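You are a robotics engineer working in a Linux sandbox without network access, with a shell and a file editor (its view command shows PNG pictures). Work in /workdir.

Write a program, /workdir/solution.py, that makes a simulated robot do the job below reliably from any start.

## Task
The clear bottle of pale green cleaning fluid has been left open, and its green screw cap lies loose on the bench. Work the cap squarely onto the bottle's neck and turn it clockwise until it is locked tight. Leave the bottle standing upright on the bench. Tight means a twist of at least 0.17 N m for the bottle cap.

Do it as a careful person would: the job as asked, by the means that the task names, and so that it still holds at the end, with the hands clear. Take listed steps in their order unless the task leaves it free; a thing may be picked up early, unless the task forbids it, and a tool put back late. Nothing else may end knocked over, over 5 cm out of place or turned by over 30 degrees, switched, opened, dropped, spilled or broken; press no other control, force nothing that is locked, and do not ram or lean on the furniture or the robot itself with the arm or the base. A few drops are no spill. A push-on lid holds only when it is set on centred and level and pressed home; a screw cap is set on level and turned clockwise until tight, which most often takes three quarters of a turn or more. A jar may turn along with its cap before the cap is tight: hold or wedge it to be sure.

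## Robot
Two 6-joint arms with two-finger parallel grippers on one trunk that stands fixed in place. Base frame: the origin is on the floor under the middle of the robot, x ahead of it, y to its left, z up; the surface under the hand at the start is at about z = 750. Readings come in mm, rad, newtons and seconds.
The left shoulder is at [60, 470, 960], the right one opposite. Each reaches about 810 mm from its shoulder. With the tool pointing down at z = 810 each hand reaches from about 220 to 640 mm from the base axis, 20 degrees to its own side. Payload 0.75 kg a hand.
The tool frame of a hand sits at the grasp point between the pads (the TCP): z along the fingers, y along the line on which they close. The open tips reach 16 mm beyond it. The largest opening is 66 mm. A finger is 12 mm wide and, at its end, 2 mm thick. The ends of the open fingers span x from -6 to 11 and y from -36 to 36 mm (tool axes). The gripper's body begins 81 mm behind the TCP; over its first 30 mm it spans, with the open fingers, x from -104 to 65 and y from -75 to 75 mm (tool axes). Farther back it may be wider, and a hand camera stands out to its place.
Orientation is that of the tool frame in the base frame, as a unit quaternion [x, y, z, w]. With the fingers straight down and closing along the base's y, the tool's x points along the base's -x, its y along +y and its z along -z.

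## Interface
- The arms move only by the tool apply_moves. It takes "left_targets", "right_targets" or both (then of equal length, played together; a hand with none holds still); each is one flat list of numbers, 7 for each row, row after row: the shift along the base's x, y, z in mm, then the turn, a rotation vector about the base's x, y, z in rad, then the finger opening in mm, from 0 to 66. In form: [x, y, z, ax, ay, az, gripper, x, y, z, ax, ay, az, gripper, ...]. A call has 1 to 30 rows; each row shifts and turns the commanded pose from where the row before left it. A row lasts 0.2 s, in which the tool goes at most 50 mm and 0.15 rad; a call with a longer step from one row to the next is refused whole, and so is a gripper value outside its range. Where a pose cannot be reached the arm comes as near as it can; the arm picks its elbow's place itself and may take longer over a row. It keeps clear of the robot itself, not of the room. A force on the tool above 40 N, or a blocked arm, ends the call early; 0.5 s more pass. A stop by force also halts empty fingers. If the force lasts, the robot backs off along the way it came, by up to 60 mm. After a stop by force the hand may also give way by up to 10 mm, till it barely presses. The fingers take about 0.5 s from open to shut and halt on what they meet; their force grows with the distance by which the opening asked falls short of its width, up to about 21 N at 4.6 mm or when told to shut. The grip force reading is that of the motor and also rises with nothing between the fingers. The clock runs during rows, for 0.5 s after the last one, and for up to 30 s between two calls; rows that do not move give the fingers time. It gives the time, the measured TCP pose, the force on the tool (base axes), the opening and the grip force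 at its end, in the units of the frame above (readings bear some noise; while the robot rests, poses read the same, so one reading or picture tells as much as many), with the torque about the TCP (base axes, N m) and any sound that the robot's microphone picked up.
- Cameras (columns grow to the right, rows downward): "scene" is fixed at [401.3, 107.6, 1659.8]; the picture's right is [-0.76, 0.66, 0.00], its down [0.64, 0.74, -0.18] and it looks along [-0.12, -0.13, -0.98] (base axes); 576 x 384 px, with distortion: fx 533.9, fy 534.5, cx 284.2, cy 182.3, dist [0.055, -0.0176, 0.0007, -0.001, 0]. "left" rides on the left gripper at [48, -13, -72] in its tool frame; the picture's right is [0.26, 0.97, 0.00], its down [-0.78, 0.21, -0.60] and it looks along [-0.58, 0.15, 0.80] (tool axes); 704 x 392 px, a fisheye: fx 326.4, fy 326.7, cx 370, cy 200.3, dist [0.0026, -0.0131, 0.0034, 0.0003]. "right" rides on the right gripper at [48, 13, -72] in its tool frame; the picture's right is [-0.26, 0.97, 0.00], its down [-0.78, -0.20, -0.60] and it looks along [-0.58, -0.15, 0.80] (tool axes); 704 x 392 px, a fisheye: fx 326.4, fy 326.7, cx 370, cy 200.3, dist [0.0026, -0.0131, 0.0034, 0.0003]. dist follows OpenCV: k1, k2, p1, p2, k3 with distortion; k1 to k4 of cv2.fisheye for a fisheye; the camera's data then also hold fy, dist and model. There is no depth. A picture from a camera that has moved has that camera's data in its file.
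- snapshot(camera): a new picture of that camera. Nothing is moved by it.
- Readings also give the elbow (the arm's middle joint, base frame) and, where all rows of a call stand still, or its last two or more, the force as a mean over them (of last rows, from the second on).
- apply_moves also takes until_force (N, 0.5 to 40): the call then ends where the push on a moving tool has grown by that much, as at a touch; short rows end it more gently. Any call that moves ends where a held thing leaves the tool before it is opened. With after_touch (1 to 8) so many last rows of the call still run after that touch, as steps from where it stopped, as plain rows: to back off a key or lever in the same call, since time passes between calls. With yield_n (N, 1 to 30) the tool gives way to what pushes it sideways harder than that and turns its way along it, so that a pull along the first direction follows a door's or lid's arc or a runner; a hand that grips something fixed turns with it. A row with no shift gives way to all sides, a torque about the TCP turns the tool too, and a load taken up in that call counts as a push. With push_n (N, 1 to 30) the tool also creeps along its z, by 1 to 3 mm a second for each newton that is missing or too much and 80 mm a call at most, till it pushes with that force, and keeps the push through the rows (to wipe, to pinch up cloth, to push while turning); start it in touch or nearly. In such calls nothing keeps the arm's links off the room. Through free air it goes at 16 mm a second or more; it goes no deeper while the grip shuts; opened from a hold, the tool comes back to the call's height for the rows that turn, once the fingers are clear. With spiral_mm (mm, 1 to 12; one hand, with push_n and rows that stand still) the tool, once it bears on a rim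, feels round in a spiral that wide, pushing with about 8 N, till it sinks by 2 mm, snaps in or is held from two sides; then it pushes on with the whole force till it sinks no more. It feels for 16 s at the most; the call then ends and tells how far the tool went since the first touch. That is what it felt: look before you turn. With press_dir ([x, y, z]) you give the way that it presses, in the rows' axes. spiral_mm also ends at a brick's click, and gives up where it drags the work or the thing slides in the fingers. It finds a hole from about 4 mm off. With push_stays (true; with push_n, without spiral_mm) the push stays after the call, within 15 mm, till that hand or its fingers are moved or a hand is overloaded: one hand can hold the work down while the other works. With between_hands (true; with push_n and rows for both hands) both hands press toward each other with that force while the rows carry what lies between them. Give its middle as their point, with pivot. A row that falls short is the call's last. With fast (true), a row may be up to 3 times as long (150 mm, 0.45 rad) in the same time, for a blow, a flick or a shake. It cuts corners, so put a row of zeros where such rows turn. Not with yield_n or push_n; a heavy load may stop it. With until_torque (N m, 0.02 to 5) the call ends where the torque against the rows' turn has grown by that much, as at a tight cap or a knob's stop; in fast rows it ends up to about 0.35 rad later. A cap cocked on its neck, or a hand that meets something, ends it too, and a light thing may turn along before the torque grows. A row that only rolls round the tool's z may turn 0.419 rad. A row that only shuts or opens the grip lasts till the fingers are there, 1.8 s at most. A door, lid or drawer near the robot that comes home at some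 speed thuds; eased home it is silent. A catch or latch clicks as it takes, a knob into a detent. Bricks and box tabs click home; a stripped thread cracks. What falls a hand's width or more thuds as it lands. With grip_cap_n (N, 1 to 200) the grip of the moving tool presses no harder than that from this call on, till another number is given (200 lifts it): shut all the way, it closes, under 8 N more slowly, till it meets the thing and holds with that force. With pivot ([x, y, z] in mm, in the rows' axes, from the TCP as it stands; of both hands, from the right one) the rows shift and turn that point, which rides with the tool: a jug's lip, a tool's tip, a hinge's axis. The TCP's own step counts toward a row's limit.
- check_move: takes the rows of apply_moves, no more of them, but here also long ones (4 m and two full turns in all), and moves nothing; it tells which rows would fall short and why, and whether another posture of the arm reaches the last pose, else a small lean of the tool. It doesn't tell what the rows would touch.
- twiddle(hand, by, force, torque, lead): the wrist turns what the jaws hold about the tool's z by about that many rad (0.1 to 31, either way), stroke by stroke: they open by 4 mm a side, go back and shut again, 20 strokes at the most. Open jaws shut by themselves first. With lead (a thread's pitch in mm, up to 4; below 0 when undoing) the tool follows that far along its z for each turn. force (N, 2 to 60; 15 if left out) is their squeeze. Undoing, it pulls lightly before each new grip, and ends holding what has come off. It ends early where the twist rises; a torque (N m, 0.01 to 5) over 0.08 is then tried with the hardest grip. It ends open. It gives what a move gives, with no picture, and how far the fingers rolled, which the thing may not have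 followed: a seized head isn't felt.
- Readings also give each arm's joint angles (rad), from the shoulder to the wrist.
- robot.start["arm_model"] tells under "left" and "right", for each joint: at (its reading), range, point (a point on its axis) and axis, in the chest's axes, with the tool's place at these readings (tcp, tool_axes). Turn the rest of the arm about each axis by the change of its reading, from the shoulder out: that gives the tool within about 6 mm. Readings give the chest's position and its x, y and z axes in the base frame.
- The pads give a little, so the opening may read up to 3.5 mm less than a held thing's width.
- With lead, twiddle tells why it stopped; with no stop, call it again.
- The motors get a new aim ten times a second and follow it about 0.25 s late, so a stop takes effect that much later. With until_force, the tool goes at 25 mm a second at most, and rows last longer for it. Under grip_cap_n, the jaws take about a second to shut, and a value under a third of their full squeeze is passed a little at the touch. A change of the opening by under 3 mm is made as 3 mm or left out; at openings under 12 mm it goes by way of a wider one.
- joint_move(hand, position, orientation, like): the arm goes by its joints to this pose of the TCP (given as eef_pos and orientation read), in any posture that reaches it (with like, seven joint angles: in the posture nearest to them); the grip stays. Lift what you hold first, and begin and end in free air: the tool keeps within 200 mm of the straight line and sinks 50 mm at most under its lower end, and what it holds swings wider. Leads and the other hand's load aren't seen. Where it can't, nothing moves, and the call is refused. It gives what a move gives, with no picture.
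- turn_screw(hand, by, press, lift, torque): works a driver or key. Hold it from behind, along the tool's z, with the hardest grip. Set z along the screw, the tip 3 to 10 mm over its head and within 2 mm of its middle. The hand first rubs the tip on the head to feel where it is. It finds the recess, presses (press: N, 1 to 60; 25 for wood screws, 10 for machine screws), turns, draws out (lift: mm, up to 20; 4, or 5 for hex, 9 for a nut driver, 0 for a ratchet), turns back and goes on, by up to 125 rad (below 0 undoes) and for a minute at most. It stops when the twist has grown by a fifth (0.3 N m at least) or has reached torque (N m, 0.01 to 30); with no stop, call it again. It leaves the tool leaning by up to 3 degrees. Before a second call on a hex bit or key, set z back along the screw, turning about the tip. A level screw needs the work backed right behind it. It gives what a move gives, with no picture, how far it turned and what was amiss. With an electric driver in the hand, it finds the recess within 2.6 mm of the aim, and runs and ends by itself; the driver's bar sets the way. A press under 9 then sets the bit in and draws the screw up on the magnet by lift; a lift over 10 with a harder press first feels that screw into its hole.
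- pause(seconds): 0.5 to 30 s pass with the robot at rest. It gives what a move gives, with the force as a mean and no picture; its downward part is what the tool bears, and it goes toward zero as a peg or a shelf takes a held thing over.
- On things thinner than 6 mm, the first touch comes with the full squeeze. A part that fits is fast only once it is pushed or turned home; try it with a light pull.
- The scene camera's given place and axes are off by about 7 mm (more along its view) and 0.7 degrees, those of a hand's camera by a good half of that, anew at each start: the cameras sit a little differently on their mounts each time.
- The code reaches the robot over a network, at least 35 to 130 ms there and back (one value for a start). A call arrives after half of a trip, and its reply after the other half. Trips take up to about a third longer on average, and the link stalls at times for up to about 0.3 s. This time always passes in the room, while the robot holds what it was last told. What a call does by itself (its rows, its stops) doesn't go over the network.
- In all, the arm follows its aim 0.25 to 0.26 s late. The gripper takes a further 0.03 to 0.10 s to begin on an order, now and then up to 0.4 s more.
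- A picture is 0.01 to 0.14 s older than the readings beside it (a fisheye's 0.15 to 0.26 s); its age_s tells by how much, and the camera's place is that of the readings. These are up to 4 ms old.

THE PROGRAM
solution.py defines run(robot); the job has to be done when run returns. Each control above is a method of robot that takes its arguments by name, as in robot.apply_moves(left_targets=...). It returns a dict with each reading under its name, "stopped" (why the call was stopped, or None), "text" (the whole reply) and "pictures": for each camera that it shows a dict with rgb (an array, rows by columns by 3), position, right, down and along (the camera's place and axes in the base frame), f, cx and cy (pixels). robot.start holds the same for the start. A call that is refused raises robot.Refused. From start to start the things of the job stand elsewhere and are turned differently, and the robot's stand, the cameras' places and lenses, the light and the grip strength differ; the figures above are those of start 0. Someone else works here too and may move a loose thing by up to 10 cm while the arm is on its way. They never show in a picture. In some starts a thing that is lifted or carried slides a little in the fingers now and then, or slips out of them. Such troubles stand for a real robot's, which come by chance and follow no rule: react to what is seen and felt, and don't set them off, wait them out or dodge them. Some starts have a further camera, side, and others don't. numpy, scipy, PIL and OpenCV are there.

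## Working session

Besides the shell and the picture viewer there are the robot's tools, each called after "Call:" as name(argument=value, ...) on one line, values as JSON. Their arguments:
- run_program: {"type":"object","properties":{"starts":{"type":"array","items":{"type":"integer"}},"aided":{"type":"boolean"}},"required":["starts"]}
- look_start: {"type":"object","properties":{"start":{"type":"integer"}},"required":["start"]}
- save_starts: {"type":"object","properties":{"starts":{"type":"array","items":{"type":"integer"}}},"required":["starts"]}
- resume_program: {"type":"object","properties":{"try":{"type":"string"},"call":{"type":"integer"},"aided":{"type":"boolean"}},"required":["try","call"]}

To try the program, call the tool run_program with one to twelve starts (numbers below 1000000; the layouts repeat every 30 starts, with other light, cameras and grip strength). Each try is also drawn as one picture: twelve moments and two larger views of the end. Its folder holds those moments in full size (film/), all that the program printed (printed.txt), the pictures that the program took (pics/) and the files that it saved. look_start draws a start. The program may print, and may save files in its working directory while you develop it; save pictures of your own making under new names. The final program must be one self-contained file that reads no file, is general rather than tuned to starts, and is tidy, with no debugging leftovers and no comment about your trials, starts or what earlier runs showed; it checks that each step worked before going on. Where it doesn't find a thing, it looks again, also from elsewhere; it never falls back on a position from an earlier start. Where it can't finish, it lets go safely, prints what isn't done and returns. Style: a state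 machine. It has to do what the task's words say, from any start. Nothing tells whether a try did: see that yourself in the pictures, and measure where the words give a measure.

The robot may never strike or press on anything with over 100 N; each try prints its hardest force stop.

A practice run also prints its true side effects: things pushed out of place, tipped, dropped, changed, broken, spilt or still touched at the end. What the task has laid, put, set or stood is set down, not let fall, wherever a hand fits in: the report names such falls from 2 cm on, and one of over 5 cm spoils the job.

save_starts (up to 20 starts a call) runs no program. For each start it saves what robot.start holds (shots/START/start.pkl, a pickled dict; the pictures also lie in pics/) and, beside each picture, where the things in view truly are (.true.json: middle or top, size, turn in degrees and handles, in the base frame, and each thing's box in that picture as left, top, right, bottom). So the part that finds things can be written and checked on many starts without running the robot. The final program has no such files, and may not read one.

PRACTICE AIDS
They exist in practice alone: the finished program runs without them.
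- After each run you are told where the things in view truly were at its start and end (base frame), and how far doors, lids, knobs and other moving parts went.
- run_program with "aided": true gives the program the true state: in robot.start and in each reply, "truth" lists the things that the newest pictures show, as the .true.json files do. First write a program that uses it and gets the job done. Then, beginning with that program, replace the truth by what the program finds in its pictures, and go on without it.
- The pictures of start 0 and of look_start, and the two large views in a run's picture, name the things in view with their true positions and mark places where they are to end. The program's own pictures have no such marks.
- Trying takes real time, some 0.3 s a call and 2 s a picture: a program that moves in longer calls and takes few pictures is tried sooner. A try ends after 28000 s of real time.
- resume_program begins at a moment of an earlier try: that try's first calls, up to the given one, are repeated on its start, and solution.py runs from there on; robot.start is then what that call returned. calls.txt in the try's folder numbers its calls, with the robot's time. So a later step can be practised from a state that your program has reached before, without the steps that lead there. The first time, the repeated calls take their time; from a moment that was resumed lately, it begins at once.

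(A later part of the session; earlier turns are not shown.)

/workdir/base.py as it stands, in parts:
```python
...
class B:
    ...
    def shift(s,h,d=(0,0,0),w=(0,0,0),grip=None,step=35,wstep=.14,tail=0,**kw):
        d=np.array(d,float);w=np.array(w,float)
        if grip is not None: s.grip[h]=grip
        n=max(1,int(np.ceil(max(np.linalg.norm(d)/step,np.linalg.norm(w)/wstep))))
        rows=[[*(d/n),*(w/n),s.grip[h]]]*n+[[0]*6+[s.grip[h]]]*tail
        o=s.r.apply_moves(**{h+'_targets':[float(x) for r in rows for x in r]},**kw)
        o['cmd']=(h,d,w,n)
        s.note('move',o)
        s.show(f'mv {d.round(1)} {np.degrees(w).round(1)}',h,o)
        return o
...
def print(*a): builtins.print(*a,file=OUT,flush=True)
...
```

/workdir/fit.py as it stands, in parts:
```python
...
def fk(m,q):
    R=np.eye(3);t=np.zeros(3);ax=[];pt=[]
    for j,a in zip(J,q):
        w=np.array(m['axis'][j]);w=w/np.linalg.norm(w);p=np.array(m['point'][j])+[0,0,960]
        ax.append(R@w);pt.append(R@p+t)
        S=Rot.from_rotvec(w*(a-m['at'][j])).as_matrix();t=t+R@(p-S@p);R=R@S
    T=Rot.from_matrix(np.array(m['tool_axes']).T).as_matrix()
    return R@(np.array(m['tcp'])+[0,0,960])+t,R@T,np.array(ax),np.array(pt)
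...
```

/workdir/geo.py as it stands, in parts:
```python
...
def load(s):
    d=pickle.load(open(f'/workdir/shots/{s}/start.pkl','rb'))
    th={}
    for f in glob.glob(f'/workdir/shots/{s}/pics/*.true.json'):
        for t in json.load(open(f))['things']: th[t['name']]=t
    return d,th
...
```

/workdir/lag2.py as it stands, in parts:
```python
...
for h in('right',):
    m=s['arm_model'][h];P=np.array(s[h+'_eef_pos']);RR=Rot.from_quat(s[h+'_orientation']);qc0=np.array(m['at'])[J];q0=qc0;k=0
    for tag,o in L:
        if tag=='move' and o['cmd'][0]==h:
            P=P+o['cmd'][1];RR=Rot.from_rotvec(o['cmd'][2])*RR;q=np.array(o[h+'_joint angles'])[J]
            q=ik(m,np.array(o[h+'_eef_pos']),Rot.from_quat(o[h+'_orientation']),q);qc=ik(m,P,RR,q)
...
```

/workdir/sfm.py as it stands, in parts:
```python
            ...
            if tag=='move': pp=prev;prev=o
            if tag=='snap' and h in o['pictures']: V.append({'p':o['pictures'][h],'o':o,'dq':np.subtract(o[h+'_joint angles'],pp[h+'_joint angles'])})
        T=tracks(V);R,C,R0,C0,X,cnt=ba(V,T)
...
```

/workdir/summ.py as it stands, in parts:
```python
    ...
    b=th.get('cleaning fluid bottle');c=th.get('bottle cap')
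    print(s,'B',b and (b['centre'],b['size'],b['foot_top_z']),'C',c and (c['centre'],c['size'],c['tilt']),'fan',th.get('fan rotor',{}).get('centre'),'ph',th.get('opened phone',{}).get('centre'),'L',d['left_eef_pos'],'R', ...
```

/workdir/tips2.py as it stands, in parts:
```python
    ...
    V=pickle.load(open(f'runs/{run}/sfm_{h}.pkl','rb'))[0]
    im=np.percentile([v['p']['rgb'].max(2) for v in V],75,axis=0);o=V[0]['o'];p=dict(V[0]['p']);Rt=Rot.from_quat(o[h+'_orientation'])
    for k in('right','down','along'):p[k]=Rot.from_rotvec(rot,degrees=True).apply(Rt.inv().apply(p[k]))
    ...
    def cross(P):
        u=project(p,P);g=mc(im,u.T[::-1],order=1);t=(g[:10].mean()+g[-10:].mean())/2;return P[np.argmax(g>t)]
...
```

```bash
mkdir -p /workdir/src; cd /workdir/src; cat > a_vision.py <<'E'
"""Screw the loose green cap onto the bottle of cleaning fluid."""
from collections import namedtuple
from itertools import combinations

import cv2
import numpy as np
from scipy.ndimage import map_coordinates
from scipy.optimize import least_squares
from scipy.spatial.transform import Rotation

# Lengths are in mm, angles in rad, forces in N and torques in N m.
BENCH_Z = 750.0
CAP_RADIUS, CAP_HEIGHT = 17.0, 16.0
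BOTTLE_RADIUS, BOTTLE_HEIGHT = 32.0, 178.0
RING_RADIUS, RING_HEIGHT = 15.5, 160.0      # the green ring under the neck
OPEN, SHUT = 66.0, 0.0
TIP_REACH = 16.0

X, Y, Z = np.eye(3)
DEG = np.pi / 180


# ---------------------------------------------------------------- geometry

def norm(v):
    return np.linalg.norm(v, axis=-1)


def unit(v):
    return v / np.maximum(norm(v), 1e-9)[..., None]


def turn(rotvec):
    return Rotation.from_rotvec(rotvec).as_matrix()


def rotvec(matrix):
    return Rotation.from_matrix(matrix).as_rotvec()


def angle(a, b):
    return float(np.arccos(np.clip(unit(a) @ unit(b), -1, 1)))


def align(a, b):
    """The smallest turn that takes direction a to direction b."""
    return turn(unit(np.cross(a, b)) * angle(a, b))


def at_height(point, z):
    return np.array([point[0], point[1], z], float)


def spokes(axis, count):
    """Unit vectors spread evenly round an axis."""
    u = unit(np.cross(axis, Y if abs(axis[1]) < 0.9 else X))
    a = np.arange(count)[:, None] * 2 * np.pi / count
    return np.cos(a) * u + np.sin(a) * np.cross(axis, u)


def attitude(azimuth, pitch, roll=0.0):
    """Tool axes for fingers that point along azimuth, pitch below the horizontal."""
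    return turn(Z * azimuth) @ turn(Y * (pitch + np.pi / 2)) @ turn(Z * roll)


class Pose(namedtuple("Pose", "p R")):
    """A place and a rotation matrix whose columns are the axes."""

    def __matmul__(self, other):
        return Pose(self.at(other.p), self.R @ other.R)

    def at(self, local):
        return self.p + np.asarray(local, float) @ self.R.T

    def inverse(self):
        return Pose(-self.p @ self.R, self.R.T)

    def shifted(self, shift):
        return Pose(self.p + shift, self.R)


# ------------------------------------------------------------------ vision

class View:
    """A picture together with its camera's lens and pose."""

    def __init__(self, picture):
        axes = np.array([picture["right"], picture["down"], picture["along"]]).T
        self.pose = Pose(np.array(picture["position"], float), turn(rotvec(axes)))
        self.focal = np.array([picture["f"], picture.get("fy", picture["f"])])
        self.centre = np.array([picture["cx"], picture["cy"]])
        self.dist = np.array(picture.get("dist", np.zeros(5)), float)
        self.fisheye = picture.get("model") == "fisheye"
        self.rgb = np.ascontiguousarray(picture["rgb"], np.uint8)
        smooth = cv2.GaussianBlur(self.rgb.astype(np.float32), (0, 0), 0.7)
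        r, g, b = np.moveaxis(smooth + 8, 2, 0)
        self.light = smooth.max(2)
        self.green = np.log(g / np.maximum(r, b))

    def _distort(self, xy):
        k = self.dist
        r2 = (xy ** 2).sum(-1, keepdims=True)
        if self.fisheye:
            return xy * (1 + r2 * (k[0] + r2 * (k[1] + r2 * (k[2] + r2 * k[3]))))
        skew = k[[3, 2]]
        return xy * (1 + r2 * (k[0] + r2 * (k[1] + r2 * k[4])) + 2 * (xy @ skew)[..., None]) + r2 * skew

    def project(self, points):
        local = self.pose.inverse().at(points)
        xy, depth = local[..., :2], local[..., 2]
        if self.fisheye:
            xy = unit(xy) * np.arctan2(norm(xy), depth)[..., None]
        else:
            xy = xy / np.maximum(depth, norm(xy))[..., None]
        return self._distort(xy) * self.focal + self.centre

    def bearings(self, pixels):
        """Sight lines through pixels, in the camera's axes."""
        xy = goal = (np.asarray(pixels, float) - self.centre) / self.focal
        for _ in range(8):
            xy = xy + goal - self._distort(xy)
        r = norm(xy)[..., None]
        if self.fisheye:
            return np.concatenate([unit(xy) * np.sin(r), np.cos(r)], -1)
        return unit(np.concatenate([xy, np.ones_like(r)], -1))

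    def on_plane(self, pixels, z):
        rays = self.bearings(pixels) @ self.pose.R.T
        length = (z - self.pose.p[2]) / (rays[..., 2] + 1e-9)
        return self.pose.p + rays * np.where(length > 0, length, 1e5)[..., None]

    @staticmethod
    def sample(image, pixels):
        """Image values at pixels; NaN outside the picture."""
        return map_coordinates(image, [pixels[..., 1], pixels[..., 0]], order=1, cval=np.nan)


def edge_offsets(profiles, steps, contrast):
    """Where each profile passes half way from its first level to its last; NaN if it doesn't."""
    first, last = profiles[:, :3].mean(1), profiles[:, -3:].mean(1)
    found = np.full(len(profiles), np.nan)
    for i in np.flatnonzero(last - first > contrast):
        rise = profiles[i] - (first[i] + last[i]) / 2
        k = int(np.argmin(np.cumsum(rise)[:-1]))
        found[i] = np.interp(0, rise[k:k + 2], steps[k:k + 2])
    return found


def in_work_area(points):
    x, y = points[..., 0], points[..., 1]
    return (x > 190) & (x < 640) & (np.abs(y) < 420)


def outward_normals(outline):
    """Normals of a closed, convex line of pixels."""
    tangent = np.roll(outline, -1, -2) - np.roll(outline, 1, -2)
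    normal = unit(tangent[..., ::-1] * [1, -1])
    side = (normal * (outline - outline.mean(-2, keepdims=True))).sum(-1, keepdims=True)
    return normal * np.sign(side)


def ring_scores(view, centres):
    """How much of a thin green line is seen where rings with these centres would be."""
    outline = view.project(centres[:, None] + RING_RADIUS * spokes(Z, 24))
    gap = np.maximum(4.0 * view.focal[0] / norm(centres - view.pose.p), 2.2)
    aside = outward_normals(outline) * gap[:, None, None]
    on, inside, outside = (view.sample(view.green, outline + s * aside) for s in (0, -1, 1))
    return np.nan_to_num(np.clip((on - np.maximum(inside, outside)) / 0.1, -0.3, 1)).mean(1)


def fit_ring(view, centre, height_spread):
    """Refine a ring's centre on the crest of its green line; also give the share of it seen."""
    start, circle = centre, RING_RADIUS * spokes(Z, 72)
    for reach in (6.0, 4.0, 4.0):
        scale = view.focal[0] / norm(centre - view.pose.p)
        outline = view.project(centre + circle)
        normal = outward_normals(outline)
        steps = np.linspace(-1, 1, 33) * max(reach * scale, 3.0)
        lines = view.sample(view.green, outline[:, None] + steps[:, None] * normal[:, None])
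        lines = np.nan_to_num(lines - np.maximum(lines[:, :1], lines[:, -1:]))
        seen = lines.max(1) > 0.06
        if seen.sum() < 12:
            return centre, 0.0
        weight = np.maximum(lines - lines.max(1, keepdims=True) / 2, 0)[seen]
        crest = outline[seen] + normal[seen] * (weight @ steps / weight.sum(1))[:, None]
        noise = max(0.3 * scale, 0.4)

        def misses(c):
            off = ((view.project(c + circle[seen]) - crest) * normal[seen]).sum(1)
            return np.append(off / noise, [(c[2] - start[2]) / height_spread] * 9)

        fit = least_squares(misses, centre, loss="cauchy")
        centre = fit.x
    return centre, (np.abs(fit.fun[:-9]) < 2.5).sum() / len(circle)


def find_ring(view, near=None, within=0.0):
    """The centre of the bottle's neck ring: within so much of a guess, or anywhere in the work area."""
    if near is None:
        rows, columns = np.nonzero(cv2.dilate((view.green > 0.12).astype(np.uint8), np.ones((25, 25))))
        centres = view.on_plane(np.stack([columns, rows], 1), BENCH_Z + RING_HEIGHT)
        centres = centres[in_work_area(centres)]
    else:
        side = np.arange(-within, within + 1, 1.5)
        levels = np.arange(-9, 10, 3) if view.fisheye else [0]
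        centres = near + np.stack(np.meshgrid(side, side, levels), -1).reshape(-1, 3)
    if not len(centres):
        return None
    scores = np.concatenate([ring_scores(view, c) for c in np.array_split(centres, len(centres) // 5000 + 1)])
    centre, share = fit_ring(view, centres[np.argmax(scores)], 10.0 if view.fisheye else 0.5)
    TRACE("ring", centre, scores.max(), share)
    return centre if scores.max() > 0.25 and share > 0.35 else None


Cap = namedtuple("Cap", "centre axis")      # the axis points from the mouth to the top


def cap_outline(view, cap):
    rim = CAP_RADIUS * spokes(cap.axis, 48)
    points = cap.centre + np.concatenate([rim + s * cap.axis * CAP_HEIGHT / 2 for s in (-1, 1)])
    pixels = view.project(points)
    return pixels[cv2.convexHull(pixels.astype(np.float32), returnPoints=False)[:, 0]]


def distances_outside(outline, pixels):
    normal = unit((np.roll(outline, -1, 0) - outline)[:, ::-1] * [1, -1])
    return ((pixels[:, None] - outline) * normal).sum(2).max(1)


def green_patches(view):
    """Edge pixels of each solid green patch, without the edges that fingers or the frame cut."""
    mask = cv2.morphologyEx((view.green > 0.2).astype(np.uint8), cv2.MORPH_OPEN, np.ones((5, 5)))
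    for contour in cv2.findContours(mask, cv2.RETR_EXTERNAL, cv2.CHAIN_APPROX_NONE)[0]:
        if len(contour) < 25:
            continue
        border = contour[::len(contour) // 120 + 1, 0].astype(float)
        middle = border.mean(0)
        normal, steps = unit(border - middle), np.linspace(-4, 4, 17)
        lines = border[:, None] + steps[:, None] * normal[:, None]
        offsets = edge_offsets(-view.sample(view.green * (view.light + 8), lines), steps, 5)
        free = np.isfinite(offsets) & (view.sample(view.light, lines[:, -1]) > 0.55 * view.sample(view.light, lines[:, 0]))
        if free.sum() >= 15:
            yield middle, cv2.contourArea(contour), (border + offsets[:, None] * normal)[free]


def fit_cap(view, edge, guess, spread, tilt_spread):
    """Fit the cap's silhouette to edge pixels; also give the share of them that lie on it."""
    noise = max(0.2 * view.focal[0] / norm(guess.centre - view.pose.p), 0.4)
    across = spokes(guess.axis, 4)[:2]

    def cap_for(x):
        return Cap(guess.centre + x[:3] * spread, unit(guess.axis + x[3:] @ across * tilt_spread))

    def misses(x):
        return np.append(distances_outside(cap_outline(view, cap_for(x)), edge) / noise, np.tile(x, 4))

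    fit = least_squares(misses, np.zeros(5), loss="soft_l1", max_nfev=40)
    return cap_for(fit.x), float((np.abs(fit.fun[:len(edge)]) < 2.5).mean())


def find_cap(view, bench_z):
    best, best_share = None, 0.7
    for middle, area, edge in green_patches(view):
        centre = view.on_plane(middle, bench_z + CAP_HEIGHT / 2)
        if not in_work_area(centre):
            continue
        guess = Cap(centre, Z)
        if not 0.5 < area / cv2.contourArea(cap_outline(view, guess).astype(np.float32)) < 1.5:
            continue
        cap, share = fit_cap(view, edge, guess, np.array([50, 50, 10.0 if view.fisheye else 1.0]), 0.005)
        TRACE("cap", cap.centre, share)
        if share > best_share:
            best, best_share = cap, share
    return best

E
cat > b_arm.py <<'E'

# -------------------------------------------------------------------- arms

class Trouble(Exception):
    """A step did not work out."""


class Arm:
    """One arm, moved and read in true poses: its readings corrected by a calibration."""

    JOINTS = [0, 1, 3, 4, 5, 6]
    # Likely size of the errors: six joint zeros, then the camera mount's turn and shift.
    SPREAD = np.array([0.5 * DEG] * 3 + [3 * DEG] * 3 + [0.35 * DEG] * 3 + [3.5] * 3)
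    # Points on the outline of an open finger, each with the way out of it (tool axes).
    FINGER_OUTLINE = [((x, 33, 15.8), (0, -0.8, 0.6)) for x in (1, 3, 5)] + \
                     [((x, 38, z), (1, 0, 0)) for x, z in ((8.3, 12), (11, 4), (13.8, -4))]

    def __init__(self, robot, side, readings):
        self.robot, self.side, self.readings = robot, side, readings
        model = robot.start["arm_model"][side]
        chest = Pose(np.array(readings["chest position"]), np.array(readings["chest axes"]).T)
        self.zero = np.array(model["at"])[self.JOINTS]
        self.limits = np.array(model["range"])[self.JOINTS].T
        self.points = chest.at(model["point"])[self.JOINTS]
        self.axes = unit(np.array(model["axis"])[self.JOINTS]) @ chest.R.T
        self.tool = chest @ Pose(np.array(model["tcp"]), turn(rotvec(np.array(model["tool_axes"]).T)))
        self.shoulder = self.points[1]
        self.errors = np.zeros(12)
        self.grip = OPEN

    def read(self, name):
        return np.array(self.readings[f"{self.side}_{name}"], float)

    @property
    def joints(self):
        return self.read("joint angles")[self.JOINTS]

    @property
    def read_pose(self):
        return Pose(self.read("eef_pos"), Rotation.from_quat(self.read("orientation")).as_matrix())

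    @property
    def pose(self):
        q = self.joints
        return self.forward(q + self.errors[:6])[0] @ self.forward(q)[0].inverse() @ self.read_pose

    def azimuth(self, point):
        return np.arctan2(point[1] - self.shoulder[1], point[0] - self.shoulder[0])

    def forward(self, q):
        """The tool's pose and the Jacobian at joint angles q."""
        chain, axes, points = Pose(np.zeros(3), np.eye(3)), [], []
        for axis, point, R in zip(self.axes, self.points, turn(self.axes * (q - self.zero)[:, None])):
            axes.append(chain.R @ axis)
            points.append(chain.at(point))
            chain = chain @ Pose(point - R @ point, R)
        pose = chain @ self.tool
        return pose, np.hstack([np.cross(axes, pose.p - points), np.array(axes) * 200]).T

    def solve(self, goal):
        """Joint readings that put the tool truly at goal, forearm least rolled; None if out of reach."""
        found = []
        for bend in (1.0, -1.0):
            q = np.array([self.zero[0], 0.3, 1.4, 0.0, bend, 0.0])
            for _ in range(40):
                pose, jacobian = self.forward(q + self.errors[:6])
                miss = np.append(goal.p - pose.p, rotvec(goal.R @ pose.R.T) * 200)
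                if norm(miss) < 0.02:
                    found.append(q)
                    break
                step = np.linalg.solve(jacobian.T @ jacobian + 25 * np.eye(6), jacobian.T @ miss)
                q = np.clip(q + step * min(1, 0.5 / np.abs(step).max()), *self.limits)
        return min(found, key=lambda q: abs(q[3]), default=None)

    def step_to(self, goal):
        """The shift and turn of the readings that take the tool to goal."""
        q = self.solve(goal)
        if q is None:
            raise Trouble(f"the {self.side} hand cannot reach {np.round(goal.p)}")
        aim, now = self.forward(q)[0], self.read_pose
        return np.append(aim.p - now.p, rotvec(aim.R @ now.R.T))

    def call(self, control, **arguments):
        reply = getattr(self.robot, control)(**arguments)
        self.readings.update(reply)
        return reply

    def play(self, steps, **options):
        rows = [float(value) for step in steps for value in (*step, self.grip)]
        return self.call("apply_moves", **{f"{self.side}_targets": rows}, **options)

    def move_by(self, step, pace=30.0, rest=1, **options):
        """Shift and turn at pace mm a row, then stand still for rest rows."""
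        count = int(min(max(norm(step[:3]) / pace, norm(step[3:]) / 0.12) + 1, 30 - rest))
        return self.play([step / count] * count + [np.zeros(6)] * rest, **options)

    def go(self, goal, within=8.0, pace=30.0):
        """Go straight to goal, making up for the soft joints till the tool is within so many mm."""
        for attempt in range(7):
            step = self.step_to(goal)
            if attempt and norm(step[:3]) < within and norm(step[3:]) < within * 0.6 * DEG:
                break
            reply = self.move_by(step, pace)
            if reply["stopped"]:
                raise Trouble(f"the {self.side} hand was stopped: {reply['stopped']}")

    def swing(self, goal):
        """Go to goal by the joints, for large changes of the wrist's posture."""
        q = self.solve(goal)
        aim = self.forward(q)[0]
        self.call("joint_move", hand=self.side, position=aim.p.tolist(),
                  orientation=Rotation.from_matrix(aim.R).as_quat().tolist(), like=np.insert(q, 2, 0).tolist())

    def can_reach(self, goal):
        if self.solve(goal) is None:
            return False
        reply = self.robot.check_move(**{f"{self.side}_targets": [*map(float, self.step_to(goal)), self.grip]})
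        return "fall short" not in reply["text"]

    def set_grip(self, opening):
        self.grip = opening
        self.play([np.zeros(6)] * 3)
        return float(self.read("width"))

    def camera_fix(self, q, errors):
        """What takes the hand camera's given pose to its true one."""
        mount = Pose(errors[9:], turn(errors[6:9]))
        return self.forward(q + errors[:6])[0] @ mount @ self.forward(q)[0].inverse()

    def snapshot(self):
        return View(self.robot.snapshot(camera=self.side)["pictures"][self.side])

    def look(self):
        view = self.snapshot()
        view.pose = self.camera_fix(self.joints, self.errors) @ view.pose
        return view

    def calibrate(self, shots):
        """Find the errors from (joints, view) pairs: sight lines to the same detail of the room
        have to meet, and the fingers have to show where they are."""
        first, second, rays_a, rays_b = match_details([view for _, view in shots])
        if len(first) < 150:
            return False
        q0, view0 = shots[0]
        mounted = self.forward(q0)[0].inverse() @ view0.pose
        marks, ways = np.array([np.multiply(m, (1, s, 1)) for m in self.FINGER_OUTLINE for s in (-1, 1)]).swapaxes(0, 1)
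        light = np.percentile([view.light for _, view in shots], 75, axis=0)

        def finger_pixels(x, points):
            errors = x * self.SPREAD
            camera = Pose(errors[9:], turn(errors[6:9])) @ mounted
            return view0.project((view0.pose @ camera.inverse()).at(points))

        def ray_misses(x):
            poses = [self.camera_fix(q, x * self.SPREAD) @ view.pose for q, view in shots]
            p, R = map(np.array, zip(*poses))
            a, b = np.einsum("nij,nj->ni", R[first], rays_a), np.einsum("nij,nj->ni", R[second], rays_b)
            base = unit(p[second] - p[first])
            across_a, across_b = np.cross(base, a), np.cross(base, b)
            return view0.focal[0] * (across_a * b).sum(1) / np.hypot(norm(across_a), norm(across_b))

        def robust(x, scale):
            off = ray_misses(x) / scale
            return np.append(0.5 * np.sign(off) * np.sqrt(np.log1p(off ** 2)), x)

        x = np.zeros(12)
        for scale in (6.0, 2.0, 0.7):
            x = least_squares(robust, x, args=(scale,), max_nfev=30).x
        TRACE("cal0", x[:9] * self.SPREAD[:9] / DEG, x[9:] * 3.5)
        pixels = finger_pixels(x, marks)
        along = np.repeat(pixels[4::6] - pixels[0::6], 6, 0)
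        along[1::2] = np.repeat(pixels[5::6] - pixels[1::6], 3, 0)
        normal = unit(along[:, ::-1] * [1, -1])
        normal *= np.sign(((finger_pixels(x, marks + ways) - pixels) * normal).sum(1))[:, None]
        steps = np.linspace(-12, 12, 49)
        offsets = edge_offsets(View.sample(light, pixels[:, None] + steps[:, None] * normal[:, None]), steps, 30)
        TRACE("fingers", offsets)

        def with_fingers(x):
            off = ((finger_pixels(x, marks) - pixels) * normal).sum(1) - offsets
            return np.append(robust(x, 0.7), 3 * np.arcsinh(np.nan_to_num(off) / 3))

        fit = least_squares(with_fingers, x, max_nfev=30)
        doubt = np.sqrt(np.diag(np.linalg.inv(fit.jac.T @ fit.jac))) * self.SPREAD
        self.errors = fit.x * self.SPREAD
        TRACE("cal", self.errors[:9] / DEG, self.errors[9:], "doubt", doubt[:9] / DEG, doubt[9:], len(first), np.median(np.abs(ray_misses(fit.x))), fit.fun[-12:])
        return np.median(np.abs(ray_misses(fit.x))) < 0.8 and doubt[3:6].max() < 0.8 * DEG


def match_details(views):
    """Details seen in two views each: the views' numbers and the sight lines in camera axes."""
    brightest = np.max([view.light for view in views], axis=0)
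    room = cv2.erode((brightest > 110).astype(np.uint8), np.ones((13, 13)))
    sift = cv2.SIFT_create(1200, contrastThreshold=0.02, enable_precise_upscale=True)
    details = {}
    for i, view in enumerate(views):
        points, marks = sift.detectAndCompute(cv2.cvtColor(view.rgb, cv2.COLOR_RGB2GRAY), room)
        if len(points) > 20:
            details[i] = view.bearings([point.pt for point in points]), unit(np.sqrt(marks))
    matches = [(np.zeros(0, int), np.zeros(0, int), np.zeros((0, 3)), np.zeros((0, 3)))]
    for i, j in combinations(details, 2):
        gaps = np.sqrt(np.maximum(2 - 2 * details[i][1] @ details[j][1].T, 0))
        nearest, two = gaps.argmin(1), np.partition(gaps, 1, axis=1)
        clear = (two[:, 0] < 0.8 * two[:, 1]) & (gaps.argmin(0)[nearest] == np.arange(len(gaps)))
        a, b = details[i][0][clear], details[j][0][nearest[clear]]
        if len(a) < 20:
            continue
        _, fits = cv2.findEssentialMat(a[:, :2] / a[:, 2:], b[:, :2] / b[:, 2:], np.eye(3), cv2.RANSAC, 0.999, 0.005)
        if fits is not None and fits.sum() >= 18:
            keep = np.flatnonzero(fits)
            matches.append((np.full(len(keep), i), np.full(len(keep), j), a[keep], b[keep]))
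    return [np.concatenate(column) for column in zip(*matches)]

E
cat > z_debug.py <<'E'

# ---- debugging wrapper (not part of the final program)
import pickle as _pk, traceback as _tb, time as _time
_OUT=open('out.txt','w');_LOG=[]
def TRACE(*a):
    def f(x):
        if isinstance(x,(np.ndarray,float,np.floating)): return np.array2string(np.asarray(x,float),precision=2,suppress_small=True,max_line_width=300)
        return str(x)
    print(*[f(x) for x in a],file=_OUT,flush=True)
class _Spy:
    def __init__(s,r): s._r=r;s.start=r.start;s.Refused=r.Refused;s.last=dict(r.start);_LOG.append(('start',{},dict(r.start)))
    def __getattr__(s,name):
        def f(**kw):
            try: o=getattr(s._r,name)(**kw)
            except s.Refused as e: TRACE('REFUSED',name,e);raise
            _LOG.append((name,kw,{k:v for k,v in o.items() if k!='pictures' or name=='snapshot'}));n=len(_LOG)-1
            if name=='snapshot':
                TRACE(f'#{n} snap',kw['camera'],*[(t['name'][-6:],t['centre'],t.get('yaw'),t.get('tilt'),{k:v for k,v in t.items() if k not in('name','centre','size','yaw','tilt','foot_top_z','box')}) for t in o.get('truth',[]) if t['name'] in('bottle cap','cleaning fluid bottle')])
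            elif name=='check_move': TRACE(f'#{n} check',o['text'][:150])
            else:
                hs=[kw['hand']] if 'hand' in kw else [h for h in('left','right') if h+'_targets' in kw] or ['right']
                for h in hs:
                    d=''
                    if h+'_targets' in kw:
                        r=np.reshape(kw[h+'_targets'],(-1,7));d='%dr [%s] [%s]'%(len(r),' '.join('%.1f'%v for v in r[:,:3].sum(0)),' '.join('%.1f'%v for v in r[:,3:6].sum(0)/DEG))
                    j=lambda v:'['+' '.join(str(x) for x in v)+']'
                    TRACE(f'#{n}',name[:5],h[0],d,*[f'{k}={v}' for k,v in kw.items() if not isinstance(v,(list,str))],'>',j(o[h+'_eef_pos']),'q7',o[h+'_joint angles'][6],'F',j(o[h+'_wrist_force']),'M',j(o[h+'_moment']),'w',o[h+'_width'],o[h+'_grasp_force'],'t',o['t'],o['stopped'] or '')
                ex=[l for l in o['text'].split('\n') if not l.startswith(('t:','left_','right_','chest','left joints allow','right joints allow'))]
                if ex: TRACE('     ',ex)
            return o
        return f
_run=run
def run(robot):
    try: _run(_Spy(robot))
    except BaseException: TRACE(_tb.format_exc());raise
    finally: _pk.dump(_LOG,open('log.pkl','wb'));TRACE('cpu',_time.process_time())
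E
cat > ../t1.py <<'E'
import pickle,sys,time
def TRACE(*a): print(*[np.round(x,2) if not isinstance(x,str) else x for x in a])
exec(open('src/a_vision.py').read()+open('src/b_arm.py').read())
np.set_printoptions(suppress=True,linewidth=250)
class R: pass
for run in ['004_start16','004_start0','004_start3']:
    L=pickle.load(open(f'runs/{run}/log.pkl','rb'));R.start=L[0][1]
    for h in('right','left'):
        arm=Arm(R,h,dict(R.start))
        S=[(np.array(o[h+'_joint angles'])[Arm.JOINTS],View(o['pictures'][h])) for t,o in L if t=='snap' and h in o['pictures']]
        for k in(0,7):
            t=time.time();print(run,h,arm.calibrate(S[k:k+7]),time.time()-t)
E
cd ..; python3 t1.py | grep -v cal0
```

```text
fingers [3.24 1.83 3.34 1.63 3.25 1.56 6.28 6.09 5.81 7.08 4.61 7.54]
cal [ 0.    0.11  0.25  5.8   0.23 -3.67  0.   -0.17  0.14] [-2.91  2.68 -2.87] doubt [0.5  0.44 0.36 0.26 0.21 0.25 0.12 0.22 0.2 ] [0.18 0.15 0.39] 355 0.26 [-0.03 -0.3  -0.11 -0.04  0.01  0.09 -1.04  0.01 -0.16 -0.38  1.48 -0.12]
004_start16 right True 2.136075735092163
fingers [ 0.16  0.27  0.08  0.21  0.04  0.31  1.6   0.11  0.84  0.76 -0.54  0.53]
cal [-0.    0.03  0.22  5.67  0.07 -3.35  0.06 -0.33 -0.06] [-2.94  2.52 -2.94] doubt [0.5  0.43 0.18 0.2  0.2  0.21 0.05 0.07 0.19] [0.18 0.14 0.38] 894 0.21 [-0.07 -0.01  0.02  0.05  0.06 -0.05 -1.06  0.3  -0.28 -0.29  1.13 -0.01]
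004_start16 right True 1.771388292312622
fingers [ 0.58  1.53  0.73  1.37  0.42  1.27  0.26  0.36  1.34 -0.3   2.1  -1.49]
cal [ 0.   -0.4  -0.22 -0.74 -0.54 -0.61 -0.07 -0.24 -0.3 ] [ 2.19 -4.33 -8.01] doubt [0.5  0.34 0.21 0.06 0.16 0.23 0.03 0.04 0.21] [0.17 0.15 0.35] 1649 0.29 [-0.4  -0.36 -0.51 -0.22 -0.16 -0.14  0.72 -0.54 -0.27  0.13 -0.92  1.29]
004_start16 left True 1.665743350982666
fingers [4.97 1.35 5.25 1.33 5.17 1.16 1.06 3.02 1.88 2.63 2.74 1.45]
cal [-0.   -0.42 -0.16 -0.66 -1.2  -0.72 -0.06 -0.3  -0.34] [ 2.46 -4.8  -7.31] doubt [0.5  0.38 0.26 0.09 0.29 0.23 0.03 0.04 0.21] [0.18 0.14 0.38] 1392 0.25 [-0.72 -0.13 -0.9  -0.12 -0.73  0.04  0.59 -0.47 -0.08  0.13 -0.76  1.49]
004_start16 left True 2.4239914417266846
fingers [-2.09  0.58 -2.38  0.4  -2.23  0.24  0.66 -1.01  0.66 -0.01  0.13  0.76]
cal [-0.    0.27  0.02 -0.78 -0.97  2.31  0.04 -0.36  0.09] [ 0.98 -1.21  1.11] doubt [0.5  0.34 0.29 0.12 0.19 0.22 0.08 0.12 0.2 ] [0.18 0.13 0.36] 627 0.24 [ 0.02 -0.29  0.28 -0.11  0.11  0.07 -0.22  0.87 -0.2  -0.13  0.35 -0.91]
004_start0 right True 2.5289299488067627
fingers [-0.79  2.93 -0.91  2.64 -0.9   2.45  3.41  0.97  3.54  2.23  3.62  3.29]
cal [ 0.    0.06 -0.32 -0.63 -0.43  2.    0.01 -0.39  0.08] [ 1.54 -0.88  0.92] doubt [0.5  0.41 0.17 0.17 0.19 0.21 0.03 0.05 0.2 ] [0.17 0.14 0.36] 1222 0.27 [ 0.18 -0.43  0.3  -0.08  0.29  0.15 -0.3   0.79 -0.15 -0.24  0.1  -1.01]
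004_start0 right True 2.191129207611084
fingers [ 4.35 -2.55  4.56 -3.12  4.38 -2.98 -0.71  0.56 -0.76 -0.38 -1.8  -2.09]
cal [ 0.   -0.56 -0.01 -2.18  2.26  2.81 -0.52 -0.09 -0.27] [-6.51  0.46  6.64] doubt [0.5  0.31 0.17 0.04 0.12 0.19 0.03 0.03 0.17] [0.13 0.12 0.25] 2241 0.25 [-0.76 -0.11 -0.89  0.4  -0.66  0.22 -0.35 -0.97 -0.4  -0.1   0.51  1.48]
004_start0 left True 2.1740334033966064
fingers [ 2.64 -7.    2.42 -7.08  2.46 -7.15 -5.71 -3.91 -6.34 -5.38 -7.76 -7.58]
cal [ 0.   -0.77  0.4  -2.41  2.08  2.81 -0.5  -0.21 -0.24] [-6.01  0.53  6.75] doubt [0.5  0.31 0.23 0.07 0.28 0.18 0.03 0.03 0.16] [0.14 0.12 0.31] 1804 0.24 [-1.12  0.37 -0.91  0.35 -0.93  0.32 -0.   -0.78 -0.07  0.17  0.51  1.66]
004_start0 left True 2.4788029193878174
fingers [-2.96  4.6  -2.94  4.31 -2.93  4.35 -1.5  -4.71 -2.13 -4.55 -3.15 -4.87]
cal [ 0.   -0.15 -0.3   3.99  3.41 -0.5  -0.14 -0.11  0.02] [-0.2   0.35 -1.76] doubt [0.5  0.43 0.36 0.19 0.23 0.25 0.11 0.16 0.19] [0.19 0.15 0.38] 314 0.28 [ 0.1  -0.3   0.04  0.01 -0.01  0.   -0.48  0.5  -0.09 -0.1   0.64 -0.3 ]
004_start3 right True 2.2640883922576904
fingers [2.11 6.92 2.11 7.02 2.2  6.82 3.02 1.09 2.47 1.57 1.61 2.03]
cal [-0.   -0.1  -0.67  3.49  3.43 -0.98  0.01 -0.04  0.3 ] [-0.31  0.35 -2.19] doubt [0.5  0.43 0.21 0.22 0.23 0.21 0.04 0.07 0.19] [0.18 0.14 0.38] 755 0.19 [ 0.01 -0.38  0.01 -0.36 -0.09 -0.05 -0.67  0.11  0.1  -0.22  1.2  -0.49]
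004_start3 right True 2.206434488296509
fingers [ 5.25 -2.22  5.27 -1.95  5.2  -2.64 -1.82  0.83 -1.22  0.15 -1.41 -0.98]
cal [-0.   -0.38 -0.17 -1.58 -0.64  0.73  0.05 -0.2  -0.23] [-1.55 -1.23 -0.09] doubt [0.5  0.32 0.2  0.05 0.14 0.21 0.03 0.04 0.18] [0.16 0.14 0.32] 1933 0.31 [-0.85 -0.14 -0.8  -0.45 -0.66  0.2   0.49 -0.6  -0.24  0.09 -0.18  1.21]
004_start3 left True 2.12821364402771
fingers [ 7.72 -3.3   7.78 -3.02  7.74 -3.28 -3.16  1.12 -2.83  0.64 -2.72 -0.41]
cal [ 0.   -0.56  0.22 -1.63 -1.74  0.42  0.12 -0.31 -0.09] [-1.03 -1.39  0.27] doubt [0.5  0.34 0.28 0.08 0.31 0.2  0.03 0.03 0.18] [0.16 0.14 0.35] 1786 0.29 [-1.1   0.14 -1.1  -0.17 -0.99  0.06  0.79 -0.4   0.22  0.08 -0.17  1.12]
004_start3 left True 2.064201831817627
```

```bash
cd /workdir/src; python3 - <<'E'
s=open('b_arm.py').read()
a=s.index("    # Points on the outline of an open finger");b=s.index("    def __init__")
s=s[:a]+'''    # Straight parts of an open finger's outline, in tool axes: from, to, and the way out of the finger.
    FINGER_EDGES = np.array([[(1, 33, 15.8), (5, 33, 15.8), (0, -0.8, 0.6)],
                             [(8.3, 38, 12), (13.8, 38, -4), (1, 0, 0)]])

'''+s[b:]
a=s.index("    def calibrate");b=s.index("def match_details")
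s=s[:a]+'''    def calibrate(self, shots):
        """Find the errors from (joints, view) pairs: sight lines to the same detail of the room
        have to meet, and the fingers have to show where they are."""
        first, second, rays_a, rays_b = match_details([view for _, view in shots])
        if len(first) < 150:
            return False
        joints, lens = shots[0]
        mount = self.forward(joints)[0].inverse() @ lens.pose
        starts, ends, ways = np.concatenate([self.FINGER_EDGES, self.FINGER_EDGES * (1, -1, 1)]).swapaxes(0, 1)
        marks = np.linspace(starts, ends, 3)
        light = np.percentile([view.light for _, view in shots], 80, axis=0)

        def shown_at(x, points):
            errors = x * self.SPREAD
            return lens.project((lens.pose @ (Pose(errors[9:], turn(errors[6:9])) @ mount).inverse()).at(points))

        def ray_misses(x):
            p, R = map(np.array, zip(*(self.camera_fix(q, x * self.SPREAD) @ view.pose for q, view in shots)))
            a, b = np.einsum("nij,nj->ni", R[first], rays_a), np.einsum("nij,nj->ni", R[second], rays_b)
            base = unit(p[second] - p[first])
            across_a, across_b = np.cross(base, a), np.cross(base, b)
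            return lens.focal[0] * (across_a * b).sum(1) / np.hypot(norm(across_a), norm(across_b))

        def misses(x, scale, edges, normal):
            rays = ray_misses(x) / scale
            fingers = np.nan_to_num(((shown_at(x, marks) - edges) * normal).sum(2)).ravel()
            return np.concatenate([0.5 * np.sign(rays) * np.sqrt(np.log1p(rays ** 2)), 3 * np.arcsinh(fingers / 3), x])

        x = np.zeros(12)
        normal = unit((shown_at(x, ends) - shown_at(x, starts))[:, ::-1] * [1, -1])
        normal *= np.sign(((shown_at(x, starts + ways) - shown_at(x, starts)) * normal).sum(1))[:, None]
        for scale, reach in ((6.0, 0), (2.0, 0), (0.7, 20), (0.7, 7)):
            steps = np.linspace(-reach, reach, 41)
            lines = shown_at(x, marks)[:, :, None] + steps[:, None] * normal[:, None]
            offsets = edge_offsets(View.sample(light, lines).reshape(-1, len(steps)), steps, 30)
            edges = shown_at(x, marks) + offsets.reshape(3, -1, 1) * normal
            fit = least_squares(misses, x, args=(scale, edges, normal), max_nfev=30)
            x = fit.x
            if reach: TRACE("fingers", offsets)
        doubt = np.sqrt(np.diag(np.linalg.inv(fit.jac.T @ fit.jac))) * self.SPREAD
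        self.errors = x * self.SPREAD
        TRACE("cal", self.side, self.errors[:9] / DEG, self.errors[9:], "doubt", doubt[:6] / DEG, len(first), np.median(np.abs(ray_misses(x))))
        return np.median(np.abs(ray_misses(x))) < 0.8 and doubt[3:6].max() < 0.8 * DEG


'''+s[b:]
open('b_arm.py','w').write(s)
E
cat > e2.py <<'E'
TOURS = {
    "right": [((330, -200, 990), 0, 88, 40), ((400, -130, 1000), 20, 60, 80), ((330, -260, 1020), -20, 62, -20),
              ((420, -220, 985), 15, 75, 10), ((310, -130, 1040), -20, 50, 45), ((390, -150, 985), 0, 85, 75), ((340, -110, 985), 0, 88, 5)],
    "left": [((340, 140, 1000), 0, 88, -55), ((390, 60, 1000), -20, 62, -80), ((300, 170, 1040), 20, 65, -5),
             ((400, 130, 990), 0, 82, -10), ((310, 60, 1030), 15, 48, -40), ((400, 90, 1050), -15, 40, -25)]}
def run(robot):
    readings=dict(robot.start)
    right,left=Arm(robot,'right',readings),Arm(robot,'left',readings)
    for arm in(right,left):
        shots=[]
        for p,az,pitch,roll in TOURS[arm.side]:
            arm.move_by(arm.step_to(Pose(np.array(p,float),attitude(arm.azimuth(p)+az*DEG,pitch*DEG,roll*DEG))),40,rest=3)
            shots.append((arm.joints,arm.snapshot()))
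        TRACE(arm.calibrate(shots))
        if arm is right:
            p=np.array([330,-230,980.]);right.go(Pose(p,attitude(right.azimuth(p),90*DEG,40*DEG)),30)
    scene=View(robot.start['pictures']['scene'])
    cap=find_cap(scene,BENCH_Z);ring=find_ring(scene)
    az=left.azimuth(ring);out=np.array([np.cos(az),np.sin(az),0])
    left.go(Pose(ring+Z*90-out*50,attitude(az,70*DEG)))
    ring=find_ring(left.look(),ring,40)
    R=attitude(right.azimuth(cap.centre),90*DEG,right.azimuth(cap.centre)+30*DEG)
    right.go(Pose(at_height(cap.centre,860)+[-30,-50,0],R))
    for z in(830,792):
        cap=find_cap(right.look(),BENCH_Z)
        right.go(Pose(at_height(cap.centre-R[:,0]*1.5,z),R),2)
    cap=find_cap(right.look(),BENCH_Z)
    right.go(Pose(cap.centre-R[:,0]*1.5+Z*17,R),1.5,5)
    right.go(Pose(cap.centre-R[:,0]*1.5+Z*11,R),1,5)
    right.look()
    right.set_grip(SHUT);right.look()
    right.go(right.pose.shifted(Z*20),8,10)
    p=np.array([370,-220,800.]);right.go(Pose(p,R));right.look()
    az=left.azimuth(ring);out=np.array([np.cos(az),np.sin(az),0]);R=attitude(az,17*DEG)
    left.swing(Pose(at_height(ring,1000)-out*75,R))
    left.go(Pose(at_height(ring,828)-out*65,R),2)
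    TRACE(left.pose.p)
    r2=find_ring(left.look(),ring,10)
    robot.snapshot(camera='scene')
    import pickle;pickle.dump((right.errors,left.errors,ring,r2),open('state.pkl','wb'))
    TRACE(repr((right.errors.tolist(),left.errors.tolist(),ring.tolist())))
E
cat > ../mk.sh <<'E'
cd /workdir/src; cat a_vision.py b_arm.py $@ z_debug.py > ../solution.py; python3 -m py_compile ../solution.py
E
sh ../mk.sh e2.py; cd ..; cat > t2.py <<'E'
import pickle,sys,time,os
from geo import load
LAST=[]
def TRACE(*a): LAST.append(a)
exec(open('src/a_vision.py').read())
for s in sorted(int(x) for x in os.listdir('shots') if os.path.exists(f'shots/{x}/start.pkl')):
    d,th=load(s);v=View(d['pictures']['scene']);t=time.time();LAST.clear()
    c=find_cap(v,750);r=find_ring(v)
    print(s,c and (c.centre-th['bottle cap']['centre']).round(),r if r is None else (r-th['cleaning fluid bottle']['centre']).round(),[np.round(a[2:],2).tolist() for a in LAST],round(time.time()-t,1))
E
python3 t2.py
```

```text
0 [-8. -8. -0.] None [[0.0], [1.0], [0.05, 0.31]] 0.2
1 [-5. -6. -0.] None [[0.0], [1.0], [0.03, 0.0]] 0.1
2 [  1. -23.  -0.] None [[1.0], [0.12, 0.36]] 0.1
3 [-13.  13.   0.] None [[0.0], [1.0], [0.06, 0.0]] 0.1
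4 [  2. -15.  -0.] None [[0.0], [1.0], [0.16, 0.22]] 0.3
5 [  9. -10.  -0.] None [[0.0], [1.0], [0.17, 0.33]] 0.1
6 [ 9. 10. -0.] [ 5. 10. 71.] [[1.0], [0.04], [0.28, 0.42]] 0.1
7 [  5. -11.  -0.] None [[0.33], [1.0], [0.1, 0.28]] 0.1
8 [  7. -14.   0.] None [[1.0], [0.0], [0.08, 0.0]] 0.2
9 [-1. 17. -0.] None [[1.0], [0.0], [0.03, 0.0]] 0.1
10 [ 3.  9. -0.] [ 2.  9. 71.] [[0.73], [0.74, 0.86]] 0.1
11 [-10.   5.  -0.] None [[0.0], [1.0], [0.07, 0.31]] 0.1
12 [-13.  -2.   0.] None [[1.0], [0.17, 0.39]] 0.1
14 [ 9.  2. -0.] None [[0.0], [1.0], [0.13, 0.39]] 0.2
15 [-2.  1. -0.] [-4.  1. 71.] [[1.0], [0.44], [0.26, 0.42]] 0.1
16 [ 2. -5. -0.] None [[0.0], [1.0], [0.04, 0.28]] 0.1
17 [ 6. 12. -0.] None [[0.0], [1.0], [0.07, 0.0]] 0.1
18 [  5. -11.  -0.] None [[0.45], [1.0], [0.11, 0.26]] 0.1
19 [ 3.  6. -0.] None [[0.0], [0.93], [0.12, 0.32]] 0.1
20 [ 2.  2. -0.] None [[0.0], [1.0], [0.11, 0.0]] 0.1
21 [  9. -10.  -0.] None [[0.0], [1.0], [0.2, 0.38]] 0.1
22 [ 7. -9. -0.] None [[1.0], [0.0], [0.03, 0.0]] 0.1
23 [ 6.  4. -0.] None [[0.0], [1.0], [0.13, 0.36]] 0.2
24 [ 8.  3. -0.] None [[0.0], [1.0], [0.09, 0.31]] 0.1
25 [ 0. -0. -0.] None [[0.0], [1.0], [0.09, 0.0]] 0.1
26 [15. -1. -0.] [13. -3. 71.] [[0.0], [1.0], [0.27, 0.39]] 0.1
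27 [ 5. -3. -0.] None [[0.0], [1.0], [0.07, 0.28]] 0.1
28 [-10.   5.  -0.] None [[0.0], [1.0], [0.04, 0.0]] 0.1
29 [-5. -1. -0.] None [[1.0], [0.42], [0.05, 0.0]] 0.1
30 [ 7. 11. -0.] None [[0.0], [1.0], [0.1, 0.26]] 0.1
31 [ 2.  0. -0.] None [[0.0], [1.0], [0.11, 0.29]] 0.1
32 [-11.   7.  -0.] None [[0.0], [0.85], [0.18, 0.38]] 0.2
33 [ 0. -5. -0.] None [[0.0], [1.0], [0.07, 0.25]] 0.1
34 [-14. -17.  -0.] None [[0.0], [1.0], [0.08, 0.0]] 0.1
35 [-9.  6. -0.] None [[0.0], [1.0], [0.04, 0.0]] 0.1
36 [-1. -1. -0.] None [[0.08], [1.0], [0.25, 0.35]] 0.2
37 [ 6. -2. -0.] [ 2. -3. 71.] [[0.41], [0.94], [0.27, 0.4]] 0.1
38 [-7. -2. -0.] None [[0.0], [1.0], [0.03, 0.0]] 0.2
43 [ -6. -10.  -0.] None [[1.0], [0.12, 0.31]] 0.1
```

Call:
run_program(starts=[10], aided=true)

```text
start 10: the program ran to its end; ended at 73 s after 60 calls; force stops 0; side effects: fluid bottle/cap is still touched; picture: runs/005_start10/film.png
truly, at the start (base frame, mm): cleaning fluid bottle middle [435.0, 100.0, 839.0], turned -113.0 degrees; bottle cap middle [420.0, -100.0, 758.0], turned -90.0 degrees; fan rotor middle [547.0, 360.0, 1156.0], turned to -0.2 degrees (shut 0.0, open 360.0); tilting fan head middle [547.0, 389.0, 1157.0], turned to -0.0 degrees (shut 0.0, open 30.0); speaker module middle [642.0, -127.0, 789.0], turned -88.0 degrees; opened phone middle [692.0, -106.0, 789.0], turned -88.0 degrees; table fan middle [551.0, 424.0, 935.0], turned -90.0 degrees
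truly, at the end (base frame, mm): cleaning fluid bottle middle [435.0, 100.0, 839.0], turned -113.0 degrees; bottle cap middle [366.0, -217.0, 799.0], turned -90.0 degrees; speaker module middle [649.0, 156.0, 800.0], turned -85.0 degrees; speaker module middle [662.0, 151.0, 793.0], turned -81.0 degrees; speaker module middle [642.0, -127.0, 789.0], turned -88.0 degrees; opened phone middle [697.0, 180.0, 800.0], turned -85.0 degrees; logic board middle [707.0, 173.0, 799.0], turned -85.0 degrees; opened phone middle [709.0, 178.0, 793.0], turned -81.0 degrees; mobile phone middle [710.0, 174.0, 786.0], turned -88.0 degrees; table fan middle [551.0, 424.0, 935.0], turned -90.0 degrees; fan dial middle [516.0, 431.0, 951.0], turned to 0.0 degrees (shut 0.0, open 120.0); curved tweezers middle [719.0, -239.0, 787.0], turned -5.0 degrees; tweezer arm middle [709.0, -236.0, 792.0], turned to 3.2 degrees (shut 0.0, open 3.0); opened phone middle [692.0, -106.0, 789.0], turned -88.0 degrees; lamp switch middle [716.0, 251.0, 768.0], turned to 12.0 degrees (shut -12.0, open 12.0); inline switch middle [716.0, 251.0, 761.0], turned -78.0 degrees
truly, parts that move: fan rotor turns from 0 (shut) to 360 (open) degrees: -0.2 at the start, -0.2 to -0.2 on the way, -0.2 at the end; tilting fan head turns from 0 (shut) to 30 (open) degrees: -0 at the start, -0 to -0 on the way, -0 at the end; tweezer arm turns from 0 (shut) to 3 (open) degrees: 3.2 at the start, 3.2 to 3.2 on the way, 3.2 at the end; fan dial turns from 0 (shut) to 120 (open) degrees: 0 at the start, 0 to 0 on the way, 0 at the end; lamp switch turns from -12 (shut) to 12 (open) degrees: 12 at the start, 12 to 12 on the way, 12 at the end; right folding leg turns from 0 (shut) to 102 (open) degrees: 0.1 at the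 start, 0.1 to 0.1 on the way, 0.1 at the end
```

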